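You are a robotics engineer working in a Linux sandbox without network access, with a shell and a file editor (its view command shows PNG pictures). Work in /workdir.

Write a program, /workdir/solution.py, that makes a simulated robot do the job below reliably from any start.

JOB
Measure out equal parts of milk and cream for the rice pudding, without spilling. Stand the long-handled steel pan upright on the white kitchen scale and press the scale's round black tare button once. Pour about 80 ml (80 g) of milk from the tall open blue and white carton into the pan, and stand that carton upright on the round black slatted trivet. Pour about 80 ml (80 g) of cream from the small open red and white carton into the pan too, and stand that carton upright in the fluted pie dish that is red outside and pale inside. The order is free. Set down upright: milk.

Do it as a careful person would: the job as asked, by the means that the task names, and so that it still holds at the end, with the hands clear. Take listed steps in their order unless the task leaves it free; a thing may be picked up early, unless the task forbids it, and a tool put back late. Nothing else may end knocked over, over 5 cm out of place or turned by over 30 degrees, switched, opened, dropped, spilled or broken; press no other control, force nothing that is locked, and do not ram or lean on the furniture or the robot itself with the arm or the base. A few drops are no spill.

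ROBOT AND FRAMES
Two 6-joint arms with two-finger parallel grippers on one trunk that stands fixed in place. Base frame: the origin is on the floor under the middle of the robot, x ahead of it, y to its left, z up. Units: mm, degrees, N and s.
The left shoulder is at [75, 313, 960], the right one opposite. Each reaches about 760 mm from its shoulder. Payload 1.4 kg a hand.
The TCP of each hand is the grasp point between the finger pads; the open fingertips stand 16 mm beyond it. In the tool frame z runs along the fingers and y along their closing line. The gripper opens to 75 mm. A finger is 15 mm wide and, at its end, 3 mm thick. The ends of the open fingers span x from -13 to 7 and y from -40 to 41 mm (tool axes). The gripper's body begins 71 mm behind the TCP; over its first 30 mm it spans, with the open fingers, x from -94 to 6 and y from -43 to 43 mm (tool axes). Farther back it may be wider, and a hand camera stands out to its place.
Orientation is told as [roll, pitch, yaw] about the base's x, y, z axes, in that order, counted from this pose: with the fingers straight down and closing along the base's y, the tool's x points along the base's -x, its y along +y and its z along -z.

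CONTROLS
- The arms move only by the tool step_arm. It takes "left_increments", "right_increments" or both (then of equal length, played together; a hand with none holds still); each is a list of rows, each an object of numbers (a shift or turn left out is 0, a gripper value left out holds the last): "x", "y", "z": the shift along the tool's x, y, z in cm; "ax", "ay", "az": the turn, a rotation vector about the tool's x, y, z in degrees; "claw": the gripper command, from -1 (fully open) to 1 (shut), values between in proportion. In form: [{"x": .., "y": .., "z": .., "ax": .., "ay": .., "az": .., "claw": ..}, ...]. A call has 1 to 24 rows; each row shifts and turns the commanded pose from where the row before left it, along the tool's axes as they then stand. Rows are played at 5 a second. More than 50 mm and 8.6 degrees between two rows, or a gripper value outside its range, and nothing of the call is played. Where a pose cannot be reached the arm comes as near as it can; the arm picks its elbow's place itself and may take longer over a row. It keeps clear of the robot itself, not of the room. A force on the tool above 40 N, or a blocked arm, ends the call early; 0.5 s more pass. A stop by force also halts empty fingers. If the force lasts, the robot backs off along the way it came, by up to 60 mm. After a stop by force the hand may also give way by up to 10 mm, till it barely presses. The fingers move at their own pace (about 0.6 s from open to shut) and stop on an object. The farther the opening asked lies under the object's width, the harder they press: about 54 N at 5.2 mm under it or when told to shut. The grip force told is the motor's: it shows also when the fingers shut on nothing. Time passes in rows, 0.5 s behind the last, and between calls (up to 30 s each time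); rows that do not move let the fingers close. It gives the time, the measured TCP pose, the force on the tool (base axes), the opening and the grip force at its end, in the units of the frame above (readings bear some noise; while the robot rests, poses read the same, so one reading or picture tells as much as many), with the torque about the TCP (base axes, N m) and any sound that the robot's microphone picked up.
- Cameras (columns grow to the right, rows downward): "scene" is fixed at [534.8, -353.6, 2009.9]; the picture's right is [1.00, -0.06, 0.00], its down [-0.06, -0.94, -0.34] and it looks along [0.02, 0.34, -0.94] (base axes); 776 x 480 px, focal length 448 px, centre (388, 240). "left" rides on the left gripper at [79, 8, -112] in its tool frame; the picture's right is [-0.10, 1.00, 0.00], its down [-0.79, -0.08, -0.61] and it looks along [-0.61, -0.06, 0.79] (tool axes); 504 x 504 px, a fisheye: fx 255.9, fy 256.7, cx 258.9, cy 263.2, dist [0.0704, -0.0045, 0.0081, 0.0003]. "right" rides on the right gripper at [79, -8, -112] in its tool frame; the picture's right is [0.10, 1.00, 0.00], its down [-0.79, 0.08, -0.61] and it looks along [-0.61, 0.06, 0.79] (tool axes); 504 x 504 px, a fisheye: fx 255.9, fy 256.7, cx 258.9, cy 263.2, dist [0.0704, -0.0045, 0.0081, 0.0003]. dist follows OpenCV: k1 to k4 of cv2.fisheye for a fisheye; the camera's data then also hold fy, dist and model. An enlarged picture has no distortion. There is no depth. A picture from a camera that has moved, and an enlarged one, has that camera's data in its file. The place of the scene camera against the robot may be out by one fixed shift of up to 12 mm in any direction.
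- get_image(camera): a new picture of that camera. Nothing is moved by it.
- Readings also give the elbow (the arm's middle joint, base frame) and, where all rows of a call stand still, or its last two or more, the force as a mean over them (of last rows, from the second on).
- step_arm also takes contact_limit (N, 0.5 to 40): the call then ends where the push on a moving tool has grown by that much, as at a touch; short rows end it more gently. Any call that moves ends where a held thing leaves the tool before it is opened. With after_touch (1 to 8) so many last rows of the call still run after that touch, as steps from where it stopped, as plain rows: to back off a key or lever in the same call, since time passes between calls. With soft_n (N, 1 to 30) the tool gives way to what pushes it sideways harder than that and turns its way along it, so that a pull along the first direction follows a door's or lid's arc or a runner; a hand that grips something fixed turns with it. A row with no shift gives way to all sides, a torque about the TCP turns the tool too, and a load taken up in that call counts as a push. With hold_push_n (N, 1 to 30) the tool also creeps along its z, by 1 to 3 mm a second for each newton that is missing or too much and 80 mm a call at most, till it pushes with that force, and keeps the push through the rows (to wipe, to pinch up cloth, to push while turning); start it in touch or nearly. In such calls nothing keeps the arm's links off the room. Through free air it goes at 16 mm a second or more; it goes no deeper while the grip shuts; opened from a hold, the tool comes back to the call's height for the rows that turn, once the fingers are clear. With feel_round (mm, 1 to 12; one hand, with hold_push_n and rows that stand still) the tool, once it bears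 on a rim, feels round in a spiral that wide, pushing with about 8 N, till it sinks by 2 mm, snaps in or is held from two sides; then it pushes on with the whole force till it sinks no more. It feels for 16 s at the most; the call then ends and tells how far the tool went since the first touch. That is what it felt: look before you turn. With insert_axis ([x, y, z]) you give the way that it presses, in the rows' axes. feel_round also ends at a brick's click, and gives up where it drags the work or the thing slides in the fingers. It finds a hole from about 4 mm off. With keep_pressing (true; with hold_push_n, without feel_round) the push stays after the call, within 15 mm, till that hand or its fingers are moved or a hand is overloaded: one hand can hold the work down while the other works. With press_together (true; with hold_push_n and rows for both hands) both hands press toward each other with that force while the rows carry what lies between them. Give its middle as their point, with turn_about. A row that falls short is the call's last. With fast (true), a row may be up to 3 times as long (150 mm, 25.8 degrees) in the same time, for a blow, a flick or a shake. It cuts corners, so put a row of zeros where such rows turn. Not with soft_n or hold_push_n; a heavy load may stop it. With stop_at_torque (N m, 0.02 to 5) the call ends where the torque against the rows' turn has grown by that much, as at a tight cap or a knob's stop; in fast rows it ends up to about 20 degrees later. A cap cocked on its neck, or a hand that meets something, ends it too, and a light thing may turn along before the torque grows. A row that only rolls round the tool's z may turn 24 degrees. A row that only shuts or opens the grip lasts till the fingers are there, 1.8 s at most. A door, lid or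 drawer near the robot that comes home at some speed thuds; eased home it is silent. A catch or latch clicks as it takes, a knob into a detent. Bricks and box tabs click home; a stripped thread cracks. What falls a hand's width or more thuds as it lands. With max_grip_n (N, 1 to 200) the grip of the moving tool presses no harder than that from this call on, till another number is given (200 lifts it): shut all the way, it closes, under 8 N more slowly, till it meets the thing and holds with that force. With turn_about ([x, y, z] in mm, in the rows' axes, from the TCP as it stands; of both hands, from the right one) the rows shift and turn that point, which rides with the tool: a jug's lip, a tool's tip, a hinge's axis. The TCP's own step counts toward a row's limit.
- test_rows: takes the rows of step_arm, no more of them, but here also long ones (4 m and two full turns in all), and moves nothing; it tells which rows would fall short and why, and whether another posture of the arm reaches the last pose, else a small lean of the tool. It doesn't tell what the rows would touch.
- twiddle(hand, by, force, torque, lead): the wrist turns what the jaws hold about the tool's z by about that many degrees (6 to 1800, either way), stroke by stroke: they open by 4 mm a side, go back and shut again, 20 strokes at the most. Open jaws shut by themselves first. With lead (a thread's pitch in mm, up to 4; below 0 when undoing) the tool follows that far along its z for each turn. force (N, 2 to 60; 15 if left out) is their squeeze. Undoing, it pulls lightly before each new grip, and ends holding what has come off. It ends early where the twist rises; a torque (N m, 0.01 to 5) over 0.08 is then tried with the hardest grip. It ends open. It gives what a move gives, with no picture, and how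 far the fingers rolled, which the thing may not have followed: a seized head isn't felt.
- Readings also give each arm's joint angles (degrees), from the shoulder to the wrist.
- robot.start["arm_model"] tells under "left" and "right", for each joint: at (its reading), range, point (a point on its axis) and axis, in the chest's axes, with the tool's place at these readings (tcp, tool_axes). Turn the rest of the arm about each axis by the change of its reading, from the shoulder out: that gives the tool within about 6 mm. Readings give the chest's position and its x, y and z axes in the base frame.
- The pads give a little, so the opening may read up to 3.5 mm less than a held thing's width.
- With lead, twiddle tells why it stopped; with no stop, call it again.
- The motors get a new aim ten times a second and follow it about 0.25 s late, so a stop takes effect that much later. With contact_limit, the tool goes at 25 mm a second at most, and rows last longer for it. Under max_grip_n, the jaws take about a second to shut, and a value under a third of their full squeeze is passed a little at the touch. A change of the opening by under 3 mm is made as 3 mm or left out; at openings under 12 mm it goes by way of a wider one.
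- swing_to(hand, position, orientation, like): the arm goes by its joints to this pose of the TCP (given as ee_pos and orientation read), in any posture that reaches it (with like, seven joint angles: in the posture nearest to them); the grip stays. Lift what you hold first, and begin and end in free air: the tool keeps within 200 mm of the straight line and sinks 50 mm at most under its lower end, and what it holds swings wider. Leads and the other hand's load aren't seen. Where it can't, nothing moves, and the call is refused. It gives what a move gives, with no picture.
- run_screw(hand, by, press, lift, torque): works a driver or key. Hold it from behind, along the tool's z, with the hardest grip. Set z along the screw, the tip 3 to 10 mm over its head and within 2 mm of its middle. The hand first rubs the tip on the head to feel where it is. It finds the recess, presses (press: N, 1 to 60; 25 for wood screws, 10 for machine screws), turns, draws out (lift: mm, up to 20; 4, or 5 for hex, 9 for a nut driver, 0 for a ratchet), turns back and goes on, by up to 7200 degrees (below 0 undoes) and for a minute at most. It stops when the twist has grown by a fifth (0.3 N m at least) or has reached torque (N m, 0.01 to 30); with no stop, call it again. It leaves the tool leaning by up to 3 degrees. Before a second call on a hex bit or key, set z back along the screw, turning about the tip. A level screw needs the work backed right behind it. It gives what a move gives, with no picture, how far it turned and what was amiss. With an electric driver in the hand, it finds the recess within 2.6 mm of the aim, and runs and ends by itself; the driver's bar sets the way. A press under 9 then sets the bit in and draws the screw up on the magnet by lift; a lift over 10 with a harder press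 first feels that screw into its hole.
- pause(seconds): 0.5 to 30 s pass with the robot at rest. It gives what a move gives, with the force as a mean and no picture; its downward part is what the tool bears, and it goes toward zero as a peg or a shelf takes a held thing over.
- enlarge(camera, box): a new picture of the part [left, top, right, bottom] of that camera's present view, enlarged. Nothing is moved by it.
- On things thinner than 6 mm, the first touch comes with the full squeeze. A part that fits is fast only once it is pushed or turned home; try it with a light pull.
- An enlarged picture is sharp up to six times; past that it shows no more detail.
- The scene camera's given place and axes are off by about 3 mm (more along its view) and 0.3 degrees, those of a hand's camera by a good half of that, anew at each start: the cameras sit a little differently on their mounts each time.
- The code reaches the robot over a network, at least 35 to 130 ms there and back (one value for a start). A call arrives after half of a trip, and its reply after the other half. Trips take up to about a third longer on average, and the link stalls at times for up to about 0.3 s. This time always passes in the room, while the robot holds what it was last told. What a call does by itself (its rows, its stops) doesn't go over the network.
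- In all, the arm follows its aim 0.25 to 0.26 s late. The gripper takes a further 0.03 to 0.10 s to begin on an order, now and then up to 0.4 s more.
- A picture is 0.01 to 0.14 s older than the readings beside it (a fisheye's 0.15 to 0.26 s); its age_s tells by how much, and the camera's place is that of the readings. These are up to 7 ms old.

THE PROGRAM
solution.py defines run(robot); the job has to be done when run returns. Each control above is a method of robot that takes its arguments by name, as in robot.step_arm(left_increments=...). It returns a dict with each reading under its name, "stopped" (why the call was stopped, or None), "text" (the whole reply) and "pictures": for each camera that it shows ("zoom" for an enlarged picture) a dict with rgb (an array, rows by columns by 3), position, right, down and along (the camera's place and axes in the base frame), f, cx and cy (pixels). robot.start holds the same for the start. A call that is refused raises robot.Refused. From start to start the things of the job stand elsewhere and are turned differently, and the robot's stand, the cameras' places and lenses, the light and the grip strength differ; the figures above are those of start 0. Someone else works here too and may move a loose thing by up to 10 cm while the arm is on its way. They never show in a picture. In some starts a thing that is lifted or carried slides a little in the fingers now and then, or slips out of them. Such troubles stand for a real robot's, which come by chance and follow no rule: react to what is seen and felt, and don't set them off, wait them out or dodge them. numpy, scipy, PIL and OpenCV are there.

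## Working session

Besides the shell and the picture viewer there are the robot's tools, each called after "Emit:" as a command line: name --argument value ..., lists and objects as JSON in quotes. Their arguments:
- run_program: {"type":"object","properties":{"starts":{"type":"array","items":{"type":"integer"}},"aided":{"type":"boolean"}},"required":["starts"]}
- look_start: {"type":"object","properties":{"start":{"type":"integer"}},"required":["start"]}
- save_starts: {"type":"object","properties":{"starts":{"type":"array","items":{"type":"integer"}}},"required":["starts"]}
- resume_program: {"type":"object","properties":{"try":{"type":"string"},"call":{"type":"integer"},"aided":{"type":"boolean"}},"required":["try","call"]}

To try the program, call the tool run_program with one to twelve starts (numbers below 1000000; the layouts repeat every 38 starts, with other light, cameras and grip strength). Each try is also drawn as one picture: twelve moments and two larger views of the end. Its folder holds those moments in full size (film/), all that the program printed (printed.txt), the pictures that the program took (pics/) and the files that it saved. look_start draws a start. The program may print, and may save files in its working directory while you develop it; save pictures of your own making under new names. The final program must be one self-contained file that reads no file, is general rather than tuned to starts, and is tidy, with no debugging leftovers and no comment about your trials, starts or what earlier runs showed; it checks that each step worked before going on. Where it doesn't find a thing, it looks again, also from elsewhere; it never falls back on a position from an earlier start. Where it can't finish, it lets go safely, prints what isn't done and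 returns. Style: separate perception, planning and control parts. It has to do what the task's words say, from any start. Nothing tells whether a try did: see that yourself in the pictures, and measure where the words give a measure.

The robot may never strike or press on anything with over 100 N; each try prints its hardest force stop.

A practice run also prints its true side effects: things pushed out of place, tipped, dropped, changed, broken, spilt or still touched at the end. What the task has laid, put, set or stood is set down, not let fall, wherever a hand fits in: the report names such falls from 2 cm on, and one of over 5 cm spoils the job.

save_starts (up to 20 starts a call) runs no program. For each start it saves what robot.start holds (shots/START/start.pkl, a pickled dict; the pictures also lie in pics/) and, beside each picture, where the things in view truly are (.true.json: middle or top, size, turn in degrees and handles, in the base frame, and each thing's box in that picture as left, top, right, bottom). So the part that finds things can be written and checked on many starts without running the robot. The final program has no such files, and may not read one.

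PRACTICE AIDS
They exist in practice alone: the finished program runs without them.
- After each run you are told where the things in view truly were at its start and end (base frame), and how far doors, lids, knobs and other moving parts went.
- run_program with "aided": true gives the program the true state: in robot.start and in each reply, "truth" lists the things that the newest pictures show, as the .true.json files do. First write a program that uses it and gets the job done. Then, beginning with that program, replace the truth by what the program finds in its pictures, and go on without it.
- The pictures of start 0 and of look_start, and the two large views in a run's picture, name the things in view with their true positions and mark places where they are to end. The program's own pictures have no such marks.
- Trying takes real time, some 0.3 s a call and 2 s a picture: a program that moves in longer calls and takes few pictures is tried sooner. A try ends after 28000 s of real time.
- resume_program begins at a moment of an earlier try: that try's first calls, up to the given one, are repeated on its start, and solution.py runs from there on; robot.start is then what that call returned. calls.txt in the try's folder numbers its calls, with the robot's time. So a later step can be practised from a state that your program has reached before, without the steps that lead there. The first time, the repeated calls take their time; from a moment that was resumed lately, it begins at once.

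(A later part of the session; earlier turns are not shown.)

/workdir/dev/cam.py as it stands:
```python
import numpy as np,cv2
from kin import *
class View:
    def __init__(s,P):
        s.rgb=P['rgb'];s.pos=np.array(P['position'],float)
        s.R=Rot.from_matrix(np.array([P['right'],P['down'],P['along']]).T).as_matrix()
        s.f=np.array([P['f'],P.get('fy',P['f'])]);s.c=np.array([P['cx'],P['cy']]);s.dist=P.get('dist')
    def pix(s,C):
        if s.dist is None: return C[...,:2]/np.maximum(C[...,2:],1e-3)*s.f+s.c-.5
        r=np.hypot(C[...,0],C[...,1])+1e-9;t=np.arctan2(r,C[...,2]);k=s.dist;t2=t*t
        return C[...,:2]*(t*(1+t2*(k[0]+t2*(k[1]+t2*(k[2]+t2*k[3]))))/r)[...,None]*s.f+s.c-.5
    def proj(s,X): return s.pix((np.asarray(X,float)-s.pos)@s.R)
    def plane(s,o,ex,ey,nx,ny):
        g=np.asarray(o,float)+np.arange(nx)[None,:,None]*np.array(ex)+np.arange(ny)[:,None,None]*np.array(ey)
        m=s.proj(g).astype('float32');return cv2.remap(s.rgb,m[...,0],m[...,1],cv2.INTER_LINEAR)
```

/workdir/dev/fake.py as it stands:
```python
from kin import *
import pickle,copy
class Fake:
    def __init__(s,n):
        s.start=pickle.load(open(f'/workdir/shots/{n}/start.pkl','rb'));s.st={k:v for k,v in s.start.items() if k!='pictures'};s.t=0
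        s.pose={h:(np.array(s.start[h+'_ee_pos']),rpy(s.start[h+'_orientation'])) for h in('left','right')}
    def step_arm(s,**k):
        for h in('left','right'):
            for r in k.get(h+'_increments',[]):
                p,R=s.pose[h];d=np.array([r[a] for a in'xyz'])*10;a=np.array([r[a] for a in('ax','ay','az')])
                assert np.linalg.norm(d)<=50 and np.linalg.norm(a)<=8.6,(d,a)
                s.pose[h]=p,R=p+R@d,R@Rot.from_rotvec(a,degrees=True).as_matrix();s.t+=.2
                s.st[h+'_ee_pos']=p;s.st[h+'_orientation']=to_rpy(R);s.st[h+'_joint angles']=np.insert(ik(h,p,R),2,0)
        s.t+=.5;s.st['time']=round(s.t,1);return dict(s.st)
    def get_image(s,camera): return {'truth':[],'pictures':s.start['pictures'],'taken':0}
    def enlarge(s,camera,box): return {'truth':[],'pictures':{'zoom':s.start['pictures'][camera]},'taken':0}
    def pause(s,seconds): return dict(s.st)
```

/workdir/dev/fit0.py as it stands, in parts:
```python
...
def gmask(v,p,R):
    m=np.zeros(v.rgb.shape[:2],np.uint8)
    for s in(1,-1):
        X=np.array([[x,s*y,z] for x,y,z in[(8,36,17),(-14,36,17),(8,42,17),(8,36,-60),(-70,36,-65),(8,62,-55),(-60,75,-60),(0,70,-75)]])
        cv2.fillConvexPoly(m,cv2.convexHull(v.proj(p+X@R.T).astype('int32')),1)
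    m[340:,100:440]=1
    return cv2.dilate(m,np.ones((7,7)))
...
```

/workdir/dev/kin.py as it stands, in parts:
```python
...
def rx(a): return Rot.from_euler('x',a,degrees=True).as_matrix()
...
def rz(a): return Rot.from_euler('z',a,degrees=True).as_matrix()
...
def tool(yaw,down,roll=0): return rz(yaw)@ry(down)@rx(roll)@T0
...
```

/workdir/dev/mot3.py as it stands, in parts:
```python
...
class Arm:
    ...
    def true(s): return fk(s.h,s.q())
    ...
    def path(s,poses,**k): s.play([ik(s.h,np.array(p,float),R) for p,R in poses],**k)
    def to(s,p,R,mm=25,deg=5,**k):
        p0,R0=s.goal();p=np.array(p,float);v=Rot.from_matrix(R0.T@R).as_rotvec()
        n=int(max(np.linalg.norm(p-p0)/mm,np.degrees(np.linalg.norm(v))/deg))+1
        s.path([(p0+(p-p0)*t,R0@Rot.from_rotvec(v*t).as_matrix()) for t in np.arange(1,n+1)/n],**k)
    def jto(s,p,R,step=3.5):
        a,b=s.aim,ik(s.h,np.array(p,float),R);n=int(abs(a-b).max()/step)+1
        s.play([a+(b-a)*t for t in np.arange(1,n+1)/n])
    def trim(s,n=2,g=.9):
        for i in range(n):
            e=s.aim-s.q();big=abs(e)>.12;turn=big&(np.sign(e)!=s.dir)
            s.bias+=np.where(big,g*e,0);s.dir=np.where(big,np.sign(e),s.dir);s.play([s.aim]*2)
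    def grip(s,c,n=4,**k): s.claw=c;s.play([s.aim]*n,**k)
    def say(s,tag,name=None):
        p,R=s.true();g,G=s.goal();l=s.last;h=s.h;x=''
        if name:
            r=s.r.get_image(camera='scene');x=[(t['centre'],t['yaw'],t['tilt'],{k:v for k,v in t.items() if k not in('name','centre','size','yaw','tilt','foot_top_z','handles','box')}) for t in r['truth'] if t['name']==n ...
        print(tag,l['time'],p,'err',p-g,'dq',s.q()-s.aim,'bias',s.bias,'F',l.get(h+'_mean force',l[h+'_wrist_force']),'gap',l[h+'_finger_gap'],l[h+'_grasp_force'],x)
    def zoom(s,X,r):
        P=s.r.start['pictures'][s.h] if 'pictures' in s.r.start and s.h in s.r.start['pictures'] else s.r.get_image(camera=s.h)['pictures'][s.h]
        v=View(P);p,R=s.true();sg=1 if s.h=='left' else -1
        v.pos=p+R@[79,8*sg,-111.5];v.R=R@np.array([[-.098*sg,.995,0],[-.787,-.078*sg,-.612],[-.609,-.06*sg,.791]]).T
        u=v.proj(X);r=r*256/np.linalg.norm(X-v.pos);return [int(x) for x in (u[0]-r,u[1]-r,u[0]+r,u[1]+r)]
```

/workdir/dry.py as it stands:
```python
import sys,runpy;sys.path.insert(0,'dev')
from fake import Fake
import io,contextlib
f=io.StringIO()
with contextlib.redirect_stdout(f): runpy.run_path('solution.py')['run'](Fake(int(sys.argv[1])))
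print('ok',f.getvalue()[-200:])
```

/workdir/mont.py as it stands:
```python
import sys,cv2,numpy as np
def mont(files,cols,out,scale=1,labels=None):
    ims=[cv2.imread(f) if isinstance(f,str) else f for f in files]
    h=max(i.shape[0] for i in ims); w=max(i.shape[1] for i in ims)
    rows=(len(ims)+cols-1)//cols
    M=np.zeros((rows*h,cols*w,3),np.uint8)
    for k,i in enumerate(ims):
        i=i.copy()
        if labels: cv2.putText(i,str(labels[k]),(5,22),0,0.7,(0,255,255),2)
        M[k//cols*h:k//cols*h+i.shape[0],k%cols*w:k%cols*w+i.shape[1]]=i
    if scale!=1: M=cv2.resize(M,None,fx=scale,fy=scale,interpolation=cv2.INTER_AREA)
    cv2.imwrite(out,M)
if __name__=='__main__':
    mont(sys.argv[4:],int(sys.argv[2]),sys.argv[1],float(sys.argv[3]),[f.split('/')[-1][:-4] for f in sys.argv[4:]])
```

View /workdir/v/a.png

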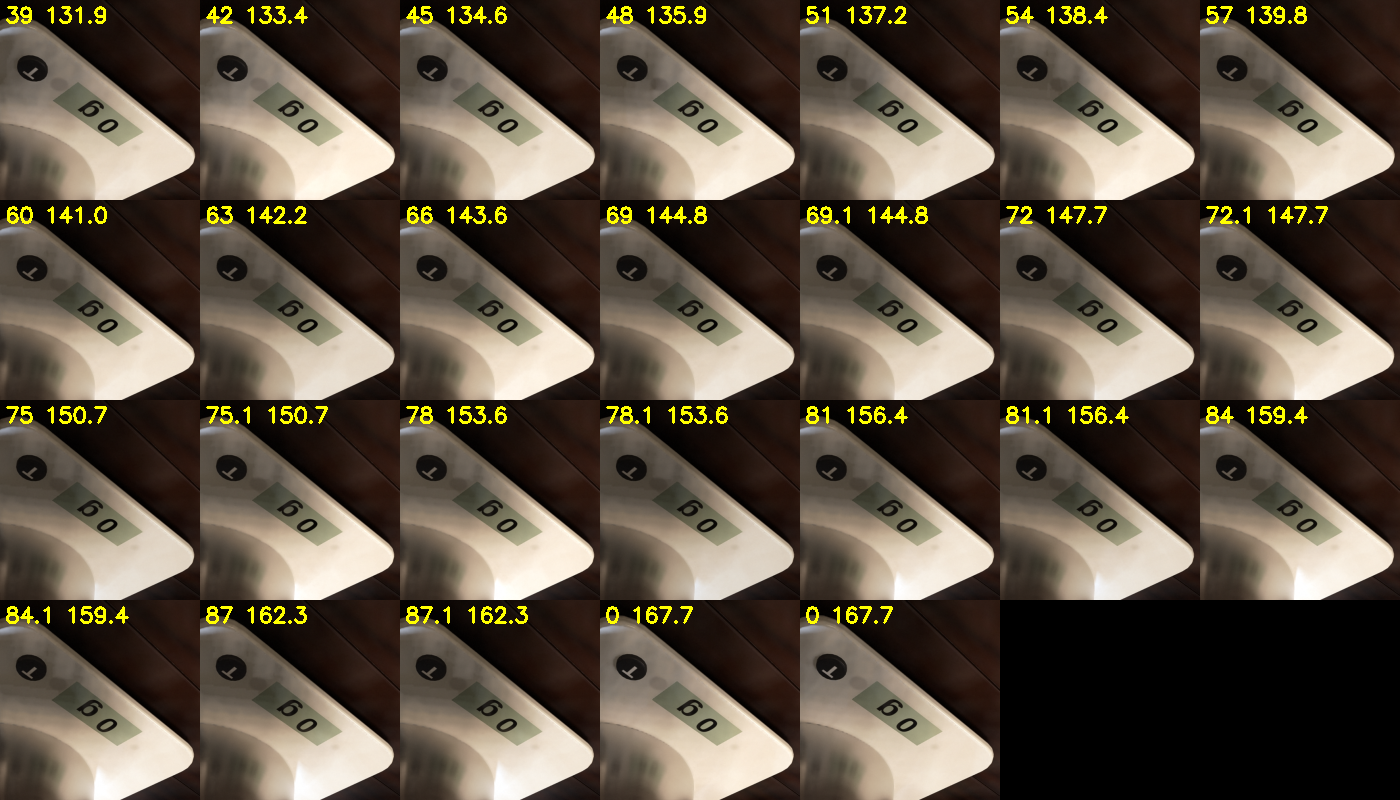

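View /workdir/runs/011_start13/film.png

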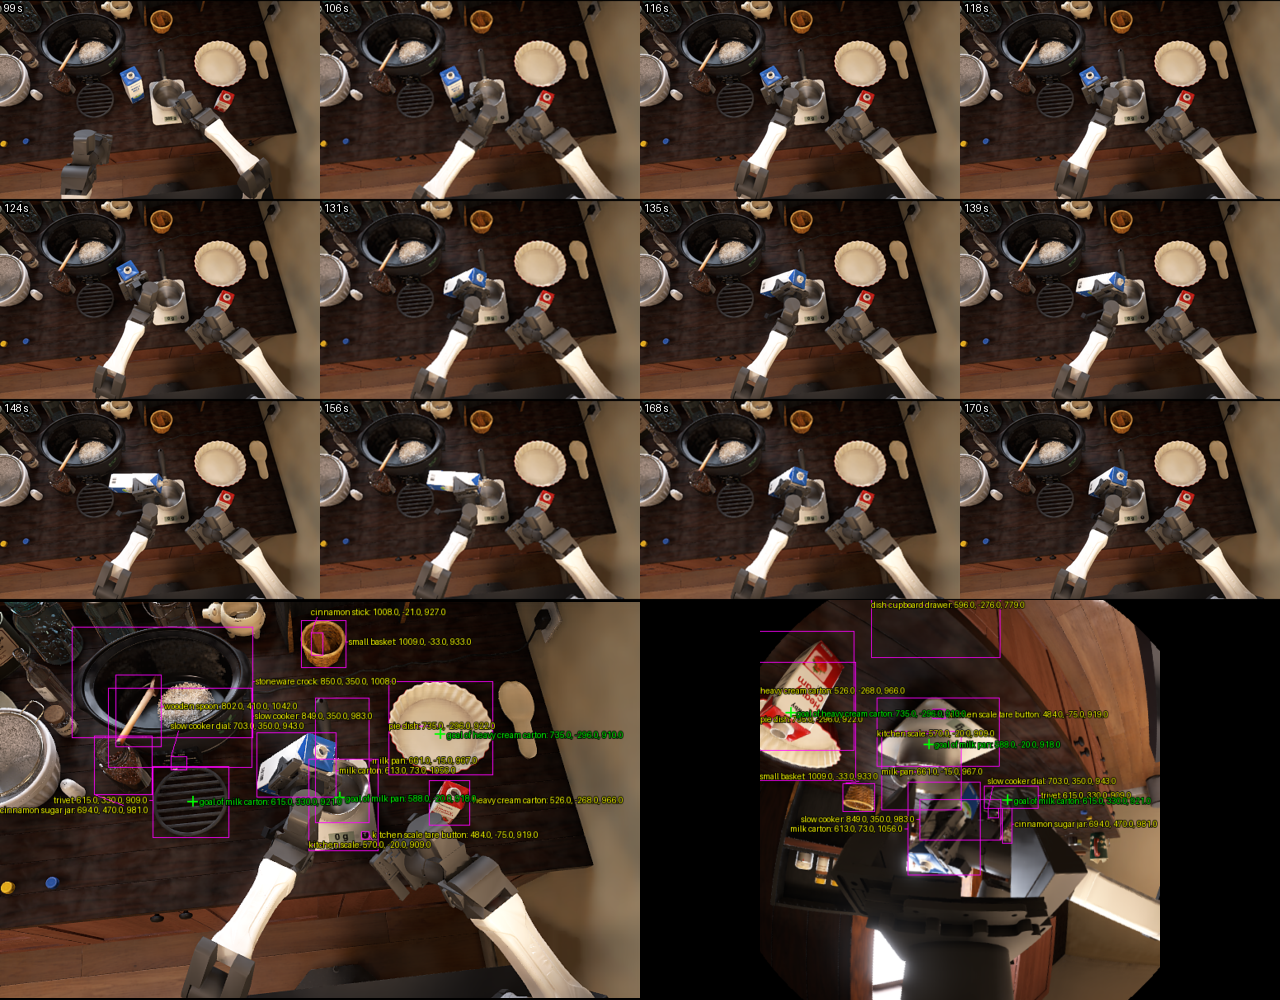

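```bash
cd /workdir; cat > solution.py <<'E'
import sys; sys.path.insert(0,'/workdir/dev')
from mot3 import *
def run(robot):
    Z=[]
    if 'left_ee_pos' not in robot.start: robot.start=robot.pause(seconds=.5)
    L=Arm(robot,'left');R=Arm(robot,'right');N='milk carton'
    R.jto([368,-118,1104],tool(40,55));box=R.zoom(np.array([484,-20,918.]),45)
    def shot(tag):
        z=robot.enlarge(camera='right',box=box);Z.append((tag,0,z['pictures']['zoom'],L.true(),L.last['time'],[t for t in z['truth'] if t['name'] in(N,'milk pan')]))
    g=np.array([-3,0,115.]);Tg=tool(0,15)
    def G(c,Rc): return np.array(c)+Rc@g,Rc@Tg
    c=np.array([625,137,900.]);Rc=rz(24)
    L.jto(*G(c+Rc@[-110,0,70],Rc));L.to(*G(c+Rc@[-110,0,0],Rc));L.trim(2)
    L.to(*G(c+Rc@[-62,0,0],Rc),10);L.trim(2)
    L.to(*G(c,Rc),6)
    L.grip(1,4)
    L.force=np.array([0,0,-2.]);L.com=Tg.T@[3,0,-40];L.to(*G(c+[0,0,50],Rc),8);L.grip(1,3);L.say('lift');L.trim(3)
    def P(th):
        Rc=rz(-15)@rx(th);lip=np.array([588,-15,0.])+rz(-15)@[0,15+max(0,30-th)*3,0]
        lip[2]=max(1045,945+233*np.cos(np.radians(th))+23*np.sin(np.radians(th)),1075-(th-60))
        return G(lip-Rc@[0,-10,233],Rc)
    L.to(*P(0),15);L.path([P(t) for t in range(3,85,3)]);L.trim(2);L.say('84',N);shot(84)
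    for th in range(85,112,1):
        L.path([P(th)]);shot(th)
        L.last=robot.pause(seconds=.5);shot(th+.1)
        if th in(96,100,104): robot.enlarge(camera='scene',box=[290,200,440,300]);robot.get_image(camera='right');robot.get_image(camera='left')
    L.path([P(t) for t in range(108,70,-4)]);shot(0);robot.pause(seconds=2);shot(0)
    pickle.dump(Z,open('log.pkl','wb'))
E
python dry.py 13; rm -f log.pkl
```

```text
ok   0.2] F [0.2, 0.6, 0.4] gap 74.9 0.0 
84 34.4 [ 618.   111.6 1031.6] err [ -1.7  -3.1 -17. ] dq [ 0.4  1.3  1.  -0.6  0.1 -0.5] bias [ 0.2  1.4  1.   1.9 -0.2  0.7] F [0.2, 0.6, 0.4] gap 74.9 0.0 []
```

Emit:
resume_program --try "runs/009_start13" --call 92 --aided true

```text
start 13: the program ran to its end; ended at 195 s after 144 calls; force stops 0; side effects: milk carton tipped; milk carton is still touched; picture: runs/012_start13/film.png
truly, at the start (base frame, mm): milk pan middle [483.0, 325.0, 949.0], turned 90.0 degrees; kitchen scale pan top [588.0, -20.0, 918.0], turned -90.0 degrees; kitchen scale tare button middle [484.0, -75.0, 919.0], slid to -0.0 (shut 0.0, open 2.0); milk carton middle [625.0, 137.0, 1016.0], turned -66.0 degrees; trivet middle [615.0, 330.0, 909.0], turned -90.0 degrees; heavy cream carton middle [526.0, -268.0, 966.0], turned -119.0 degrees; pie dish middle [735.0, -296.0, 922.0], turned -95.0 degrees; lid middle [450.0, 750.0, 905.0], turned -90.0 degrees; dish cupboard drawer middle [596.0, -276.0, 779.0], slid to -0.0 (shut 0.0, open 465.0); salt shaker middle [666.0, 606.0, 935.0], turned -90.0 degrees; kitchen scale middle [570.0, -20.0, 909.0], turned -90.0 degrees; cinnamon sugar jar middle [694.0, 470.0, 981.0], turned -90.0 degrees; left pantry cupboard door middle [401.0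, 648.0, 510.0], turned to 0.0 degrees (shut 0.0, open 108.0); slow cooker dial middle [703.0, 350.0, 943.0], turned to 0.0 degrees (shut 0.0, open 180.0); mixing bowl middle [711.0, 726.0, 974.0], turned -90.0 degrees; mesh strainer middle [670.0, 759.0, 1018.0], turned -38.0 degrees
truly, at the end (base frame, mm): milk pan middle [661.0, -15.0, 967.0], turned 3.0 degrees; kitchen scale pan top [588.0, -20.0, 918.0], turned -90.0 degrees; kitchen scale tare button middle [484.0, -75.0, 919.0], slid to -0.0 (shut 0.0, open 2.0); milk carton middle [624.0, 117.0, 1051.0], turned -97.0 degrees; trivet middle [615.0, 330.0, 909.0], turned -90.0 degrees; heavy cream carton middle [526.0, -268.0, 966.0], turned -119.0 degrees; pie dish middle [735.0, -296.0, 922.0], turned -95.0 degrees; kitchen scale middle [570.0, -20.0, 909.0], turned -90.0 degrees; slow cooker dial middle [703.0, 350.0, 943.0], turned to 0.0 degrees (shut 0.0, open 180.0); stoneware crock middle [850.0, 350.0, 1008.0], turned -90.0 degrees; slow cooker middle [849.0, 350.0, 983.0], turned -90.0 degrees; wooden spoon middle [802.0, 410.0, 1042.0], turned -5.0 degrees; cinnamon sugar jar middle [694.0, 470.0, 981.0], turned -90.0 degrees; dish cupboard drawer middle [596.0, -276.0, 779.0], slid to -0.0 (shut 0.0, open 465.0); cinnamon stick middle [1008.0, -21.0, 927.0], turned 106.0 degrees; small basket middle [1009.0, -33.0, 933.0], turned -90.0 degrees
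truly, parts that move: kitchen scale tare button slides from 0 (shut) to 2 (open) mm: -0 at the start, -0 to -0 on the way, -0 at the end; dish cupboard drawer slides from 0 (shut) to 465 (open) mm: -0 at the start, -0 to -0 on the way, -0 at the end; left pantry cupboard door turns from 0 (shut) to 108 (open) degrees: 0 at the start, 0 to 0 on the way, 0 at the end; slow cooker dial turns from 0 (shut) to 180 (open) degrees: 0 at the start, 0 to 0 on the way, 0 at the end
lift 120.6 [ 623.6  135.  1064.8] err [ 1.3 -0.8 -0.2] dq [-0.   0.2 -0.2 -0.3 -0.1 -0.2] bias [-0.2  0.2 -0.1 -0.3 -0.  -0.2] F [-0.21, 0.0, -4.58] gap 66.3 56.1 
84 134.5 [ 619.1  112.6 1049.3] err [-0.6 -2.   0.7] dq [ 0.2 -0.1  0.   0.  -0.2  0.1] bias [-0.2  0.1 -0.  -0.4 -0.1  0. ] F [-1.2, 1.4, 0.0] gap 66.3 56.1 [([623.0, 121.0, 1052.0], -99.0, 83, {})]
```

```bash
cd /workdir; ls runs/012_start13/pics | grep -v zoom | tr '\n' ' '; python - <<'E'
import pickle,sys,cv2
sys.path.insert(0,'dev')
from mont import mont
from cam import *
Z=pickle.load(open('runs/012_start13/log.pkl','rb'))
ims=[];lab=[]
for z in Z:
    im=z[2]['rgb'][...,::-1]
    M=cv2.getRotationMatrix2D((252,290),180+40,.5);M[:,2]+=(100-252,60-290)
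    ims.append(cv2.warpAffine(im,M,(200,110),flags=cv2.INTER_AREA))
    R=z[3][1]@tool(0,15).T
    lab.append(f"{np.degrees(np.arccos(R[2,2])):.1f} {z[4]}")
mont(ims,8,'v/a.png',.9,lab)
E
```

```text
112_right.json 112_right.png 136_scene.json 136_scene.png 190_right.json 190_right.png 191_left.json 191_left.png 209_right.json 209_right.png 211_left.json 211_left.png 229_right.json 229_right.png 230_left.json 230_left.png 
```

View /workdir/v/a.png

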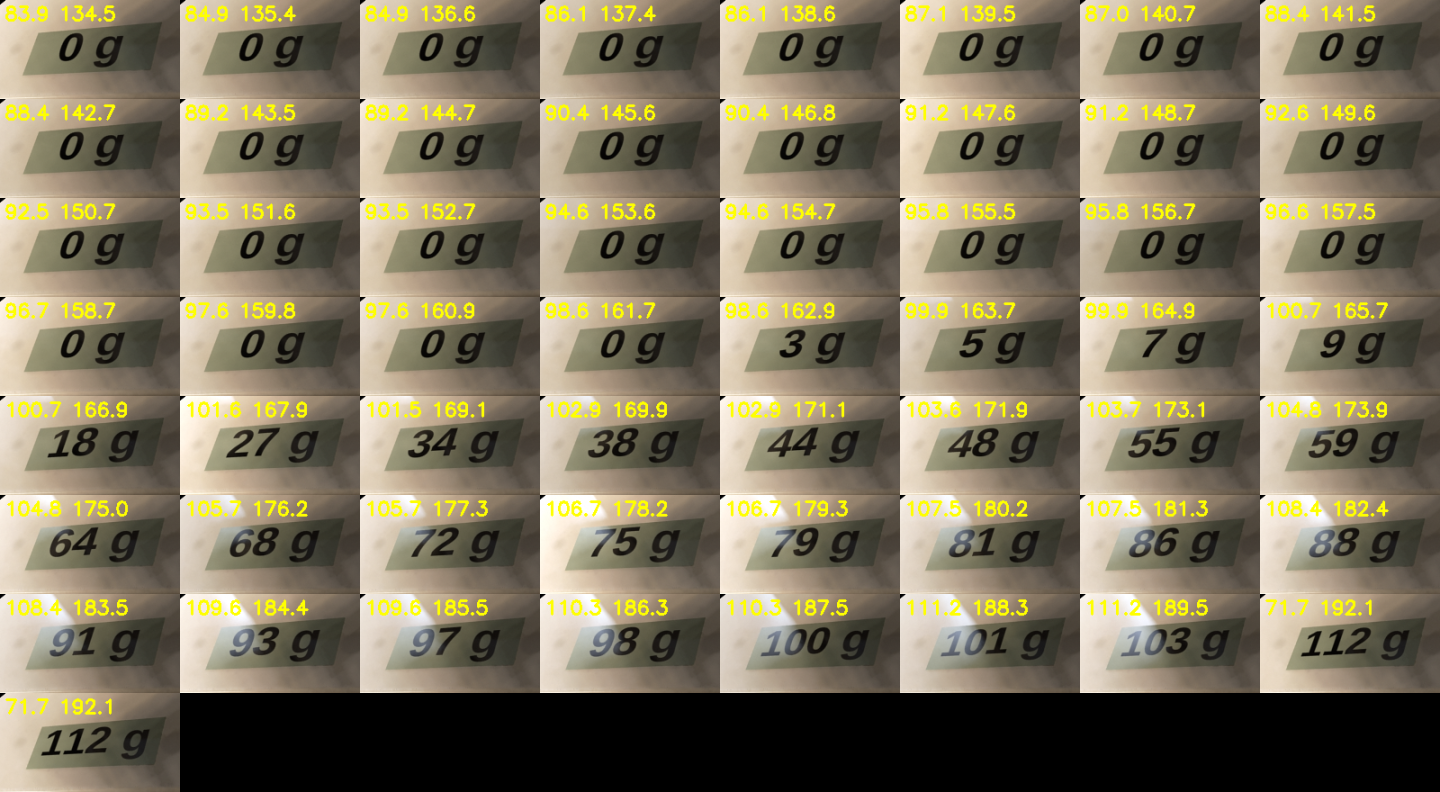

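```bash
cd /workdir/runs/012_start13/pics; ls | grep png | tr '\n' ' '; python /workdir/mont.py /workdir/v/a.png 3 1 207_zoom.png 209_right.png 211_left.png 228_zoom.png 229_right.png 230_left.png 2>&1 | tail -1; sed -n '205,232p' ../calls.txt | cut -c1-150
```

```text
112_right.png 136_scene.png 137_zoom.png 139_zoom.png 141_zoom.png 143_zoom.png 145_zoom.png 147_zoom.png 149_zoom.png 151_zoom.png 154_zoom.png 156_zoom.png 158_zoom.png 160_zoom.png 162_zoom.png 164_zoom.png 166_zoom.png 168_zoom.png 171_zoom.png 173_zoom.png 175_zoom.png 177_zoom.png 179_zoom.png 181_zoom.png 183_zoom.png 185_zoom.png 188_zoom.png 189_zoom.png 190_right.png 191_left.png 193_zoom.png 195_zoom.png 197_zoom.png 199_zoom.png 201_zoom.png 203_zoom.png 205_zoom.png 207_zoom.png 208_zoom.png 209_right.png 211_left.png 213_zoom.png 215_zoom.png 217_zoom.png 219_zoom.png 221_zoom.png 223_zoom.png 225_zoom.png 227_zoom.png 228_zoom.png 229_right.png 230_left.png 233_zoom.png 235_zoom.png 237_zoom.png 239_zoom.png 241_zoom.png 243_zoom.png 245_zoom.png 247_zoom.png 249_zoom.png 252_zoom.png 254_zoom.png 256_zoom.png 258_zoom.png 260_zoom.png 262_zoom.png 264_zoom.png 205 176.2 s step_arm
206 176.3 s enlarge
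207 177.3 s pause
208 177.4 s enlarge
209 178.2 s step_arm
210 178.3 s enlarge
211 179.3 s pause
212 179.4 s enlarge
213 180.2 s step_arm
214 180.2 s enlarge
215 181.3 s pause
216 181.6 s enlarge
217 182.4 s step_arm
218 182.4 s enlarge
219 183.5 s pause
220 183.6 s enlarge
221 184.4 s step_arm
222 184.4 s enlarge
223 185.5 s pause
224 185.6 s enlarge
225 186.3 s step_arm
226 186.4 s enlarge
227 187.5 s pause
228 187.5 s enlarge
229 188.3 s step_arm
230 188.4 s enlarge
231 189.5 s pause
232 189.5 s enlarge
```

```bash
cd /workdir/runs/012_start13/pics; python /workdir/mont.py /workdir/v/a.png 3 .9 208_zoom.png 209_right.png 211_left.png 228_zoom.png 229_right.png 230_left.png
```

```text
(no output)
```

View /workdir/v/a.png

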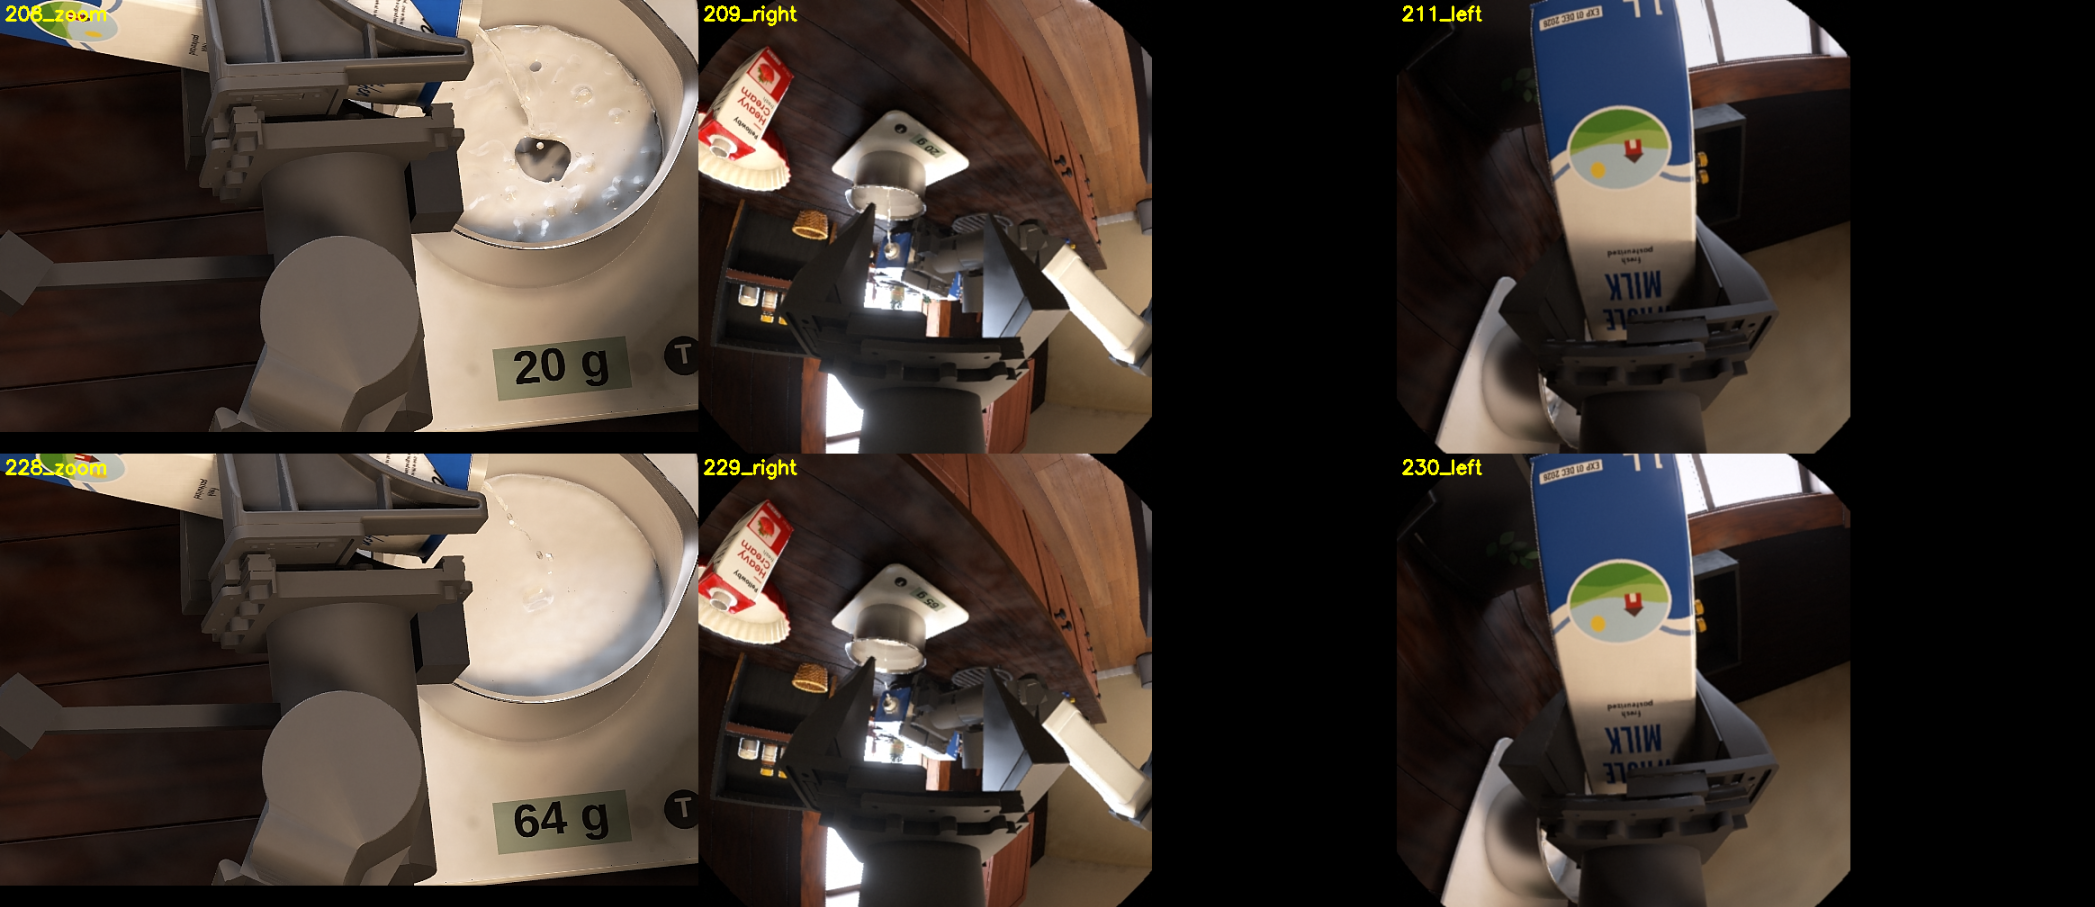

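```bash
cd /workdir
cat > sfm0.py <<'E'
import sys;sys.path.insert(0,'dev')
from fit0 import *
import pickle,time
from scipy.optimize import least_squares
np.set_printoptions(precision=2,suppress=True,linewidth=200)
def rays(v,u):
    m=(u+.5-v.c)/v.f;r=np.hypot(*m.T)+1e-9;t=r.copy();k=v.dist
    for i in range(6):
        t2=t*t;t=r/(1+t2*(k[0]+t2*(k[1]+t2*(k[2]+t2*k[3]))))
    return np.c_[m*(np.sin(t)/r)[:,None],np.cos(t)]
s=sys.argv[1]
st,pics=pickle.load(open(f'runs/005_start{s}/log.pkl','rb'))
sift=cv2.SIFT_create(1200,contrastThreshold=.015);F=[]
t0=time.time()
for h,a,r,c in pics:
    v=View(r['pictures'][h]);p=np.array(a[h+'_ee_pos']);R=rpy(a[h+'_orientation'])
    g=(255*(cv2.cvtColor(v.rgb,cv2.COLOR_RGB2GRAY)/255)**.6).astype('uint8')
    m=1-gmask(v,p,R);yy,xx=np.mgrid[:504,:504];m[np.hypot(xx-258,yy-262)>290]=0
    k,d=sift.detectAndCompute(g,m);d=np.sqrt(d/d.sum(1,keepdims=True))
    F.append(dict(h=h,q=ik(h,p,R),d=d,ray=rays(v,np.array([x.pt for x in k])-.25)@v.R.T@R,c=(v.pos-p)@R))
print([len(f['d']) for f in F],time.time()-t0)
for i,f in enumerate(F): print(i,f['h'][0],f['q'].round(),end='; ')
Mm={}
for i in range(len(F)):
    for j in range(i):
        S=F[i]['d']@F[j]['d'].T;b=S.argmax(1);n=np.arange(len(b));s1=S[n,b];mut=S.argmax(0)[b]==n;S[n,b]=0
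        k=mut&((1-s1)<.6*(1-S.max(1)));Mm[i,j]=(n[k],b[k])
print(time.time()-t0)
def solve(ids):
    pr=[(i,j) for (i,j),m in Mm.items() if i in ids and j in ids and len(m[0])>=12]
    def res(x):
        C={}
        for i in ids:
            f=F[i];p,R=fk(f['h'],f['q']+(x[:6] if f['h']=='left' else x[6:]));C[i]=(p+R@f['c'],R)
        o=[]
        for i,j in pr:
            a,b=Mm[i,j];A=F[i]['ray'][a]@C[i][1].T;B=F[j]['ray'][b]@C[j][1].T;t=C[i][0]-C[j][0]
            na,nb=np.cross(t,A),np.cross(t,B);o.append((na*B).sum(1)/np.sqrt((na**2).sum(1)+(nb**2).sum(1)+1)*256)
        return np.concatenate(o)
    x=np.zeros(12)
    for sc in[20,10,5,3,2,1,1,.7,.7,.7]:
        r=res(x);J=np.array([(res(x+e*.01)-r)/.01 for e in np.eye(12)]).T;w=1/(1+(r/sc)**2)**2/sc**2
        H=J.T@(J*w[:,None])+np.eye(12)/16;x=x-np.linalg.solve(H,J.T@(w*r)+x/16)
    r=res(x);print('\n',len(pr),len(r),np.mean(abs(r)<1),np.median(abs(r)),'\n',x,'\n',np.sqrt(np.diag(np.linalg.inv(H))))
solve(range(len(F)))
solve(range(0,len(F),2));solve(range(1,len(F),2));solve(range(0,len(F),3))
E
python sfm0.py 13; python sfm0.py 0 | tail -17
```

```text
[762, 842, 803, 777, 822, 771, 788, 797, 686, 797, 827, 879, 869, 810, 765, 885, 742, 707, 781, 741, 786, 657, 737, 662, 754, 765, 782, 677, 785, 786, 910, 874, 759, 812, 786, 750, 749, 736] 2.0088608264923096
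0 l [ -0. -11.  79.  79.  89.  -0.]; 1 l [ -6.  -9.  76.  82.  73. -26.]; 2 l [  7.  -9.  75.  83. 108.  27.]; 3 l [  0. -11.  77.  79.  90.  -0.]; 4 l [  6. -12.  79.  79.  93. -25.]; 5 l [ -6. -12.  79.  78.  87.  25.]; 6 l [ -0. -12.  78.  79.  90.   0.]; 7 l [ -0. -25.  95.  61.  90.   0.]; 8 l [ 0. -5. 86. 79. 90.  0.]; 9 l [  0. -13.  71.  78.  90.   0.]; 10 l [31. -4. 71. 78. 96.  9.]; 11 l [14. 11. 46. 78. 86. -4.]; 12 l [ 8. 27. 20. 79. 80. -7.]; 13 l [ 36.   7.  73.  68. 105.  22.]; 14 l [ 29. -12. 103.  36.  81.  -6.]; 15 l [ 58. -29. 128.  31. 140.  34.]; 16 l [ 52. -32. 119.  40. 108. -47.]; 17 l [ 55. -36. 125.  39. 110. -85.]; 18 l [  1. -12.  79.  78.  91.   0.]; 19 r [  0. -11.  78.  79.  90.   0.]; 20 r [ -6.  -9.  75.  83.  73. -26.]; 21 r [  6.  -9.  75.  83. 107.  26.]; 22 r [  0. -11.  77.  79.  91.   1.]; 23 r [  6. -12.  78.  79.  93. -25.]; 24 r [ -6. -12.  79.  78.  87.  25.]; 25 r [ -0. -11.  78.  79.  90.   0.]; 26 r [ -0. -25.  95.  61.  90.  -0.]; 27 r [-0. -5. 86. 79. 90. -0.]; 28 r [ -1. -13.  69.  79.  90.  -0.]; 29 r [31. -3. 71. 79. 97.  9.]; 30 r [14. 10. 48. 77. 86. -4.]; 31 r [ 7. 26. 22. 77. 80. -7.]; 32 r [ 36.   8.  72.  68. 104.  21.]; 33 r [ 29. -12. 103.  36.  81.  -7.]; 34 r [ 58. -28. 129.  30. 140.  33.]; 35 r [ 51. -32. 119.  40. 107. -47.]; 36 r [ 55. -36. 125.  38. 110. -85.]; 37 r [  0. -12.  78.  79.  90.  -0.]; 2.980938196182251

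 595 34455 0.7127557683935568 0.525795010866091 
 [ 0.12  0.69 -0.71  1.76  0.67 -1.87  0.02  0.62 -1.09  2.   -1.19  3.27] 
 [0.03 0.03 0.04 0.04 0.01 0.01 0.03 0.03 0.05 0.04 0.01 0.01]

 155 8343 0.6810499820208558 0.5505040707364923 
 [ 0.39  0.96 -0.71  1.54  0.69 -1.85  0.15  0.41 -1.12  2.34 -1.12  3.3 ] 
 [0.06 0.05 0.09 0.07 0.02 0.02 0.06 0.05 0.1  0.08 0.02 0.03]

 126 7291 0.7339185296941435 0.4659261636043589 
 [ 0.11  0.58 -0.65  1.91  0.64 -1.89 -0.13  0.93 -0.98  1.65 -1.23  3.27] 
 [0.06 0.05 0.11 0.09 0.03 0.04 0.06 0.06 0.1  0.08 0.03 0.03]

 62 4983 0.7348986554284568 0.5356845155193579 
 [ 0.25  1.3  -0.91  1.35  0.57 -2.23 -0.66 -0.12 -0.37  1.98 -1.05  3.24] 
 [0.09 0.1  0.16 0.16 0.04 0.05 0.11 0.09 0.16 0.12 0.04 0.04]
0 l [ -0. -11.  78.  79.  90.  -0.]; 1 l [ -6.  -9.  75.  83.  73. -27.]; 2 l [  7.  -9.  75.  83. 107.  27.]; 3 l [  0. -11.  77.  79.  90.   0.]; 4 l [  6. -12.  79.  79.  93. -25.]; 5 l [ -6. -12.  79.  78.  87.  24.]; 6 l [ -0. -11.  78.  79.  90.   0.]; 7 l [  0. -26.  96.  60.  90.   0.]; 8 l [ 0. -5. 85. 79. 90. -0.]; 9 l [ -0. -13.  70.  78.  90.  -0.]; 10 l [31. -3. 71. 78. 96.  9.]; 11 l [14. 11. 45. 78. 86. -4.]; 12 l [ 7. 28. 18. 75. 80. -7.]; 13 l [ 36.   8.  72.  68. 104.  22.]; 14 l [ 29. -12. 103.  36.  81.  -6.]; 15 l [ 57. -28. 128.  32. 139.  34.]; 16 l [ 51. -32. 119.  40. 107. -47.]; 17 l [ 55. -36. 125.  38. 110. -85.]; 18 l [  0. -12.  78.  78.  90.  -0.]; 19 r [ -0. -11.  78.  79.  90.  -0.]; 20 r [ -6.  -9.  75.  83.  73. -26.]; 21 r [  6.  -9.  75.  83. 107.  26.]; 22 r [  0. -11.  77.  79.  90.   0.]; 23 r [  6. -12.  79.  79.  93. -25.]; 24 r [ -6. -12.  79.  79.  87.  24.]; 25 r [ -0. -12.  78.  79.  90.  -0.]; 26 r [ -0. -26.  95.  61.  90.  -0.]; 27 r [-0. -6. 87. 78. 90. -0.]; 28 r [ -0. -13.  70.  79.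  90.  -0.]; 29 r [31. -4. 72. 78. 96.  9.]; 30 r [14. 10. 49. 76. 86. -4.]; 31 r [ 8. 25. 25. 75. 80. -7.]; 32 r [ 36.   7.  72.  67. 104.  21.]; 33 r [ 29. -13. 103.  35.  81.  -6.]; 34 r [ 58. -29. 128.  30. 140.  33.]; 35 r [ 51. -32. 119.  40. 107. -47.]; 36 r [ 55. -36. 125.  39. 109. -85.]; 37 r [  0. -12.  79.  78.  90.  -0.]; 2.5607070922851562

 518 28846 0.6279553490951951 0.661395997816193 
 [-2.13  1.58  1.06  4.72 -1.4   1.23  2.76  0.17 -0.95  1.43  1.69 -2.62] 
 [0.05 0.04 0.07 0.05 0.02 0.02 0.05 0.03 0.05 0.04 0.01 0.01]

 124 6830 0.6401171303074671 0.6105838657119731 
 [-1.69  2.35 -0.56  5.77 -1.33  1.45  2.81 -0.11 -0.64  1.33  1.7  -2.71] 
 [0.1  0.11 0.17 0.12 0.04 0.05 0.11 0.05 0.11 0.09 0.03 0.04]

 121 6364 0.6275927089880579 0.6621188679481593 
 [-2.89  1.52  2.29  3.73 -1.39  0.83  2.63  0.98 -1.33  1.39  1.61 -2.59] 
 [0.15 0.06 0.17 0.14 0.04 0.04 0.11 0.08 0.12 0.09 0.03 0.03]

 59 4330 0.7184757505773672 0.4761999277509908 
 [-1.13  5.01 -5.24  6.95 -2.2  -0.2   1.03 -0.69 -1.41  2.29  1.76 -2.52] 
 [0.17 0.24 0.3  0.24 0.09 0.09 0.18 0.11 0.2  0.17 0.04 0.05]
```

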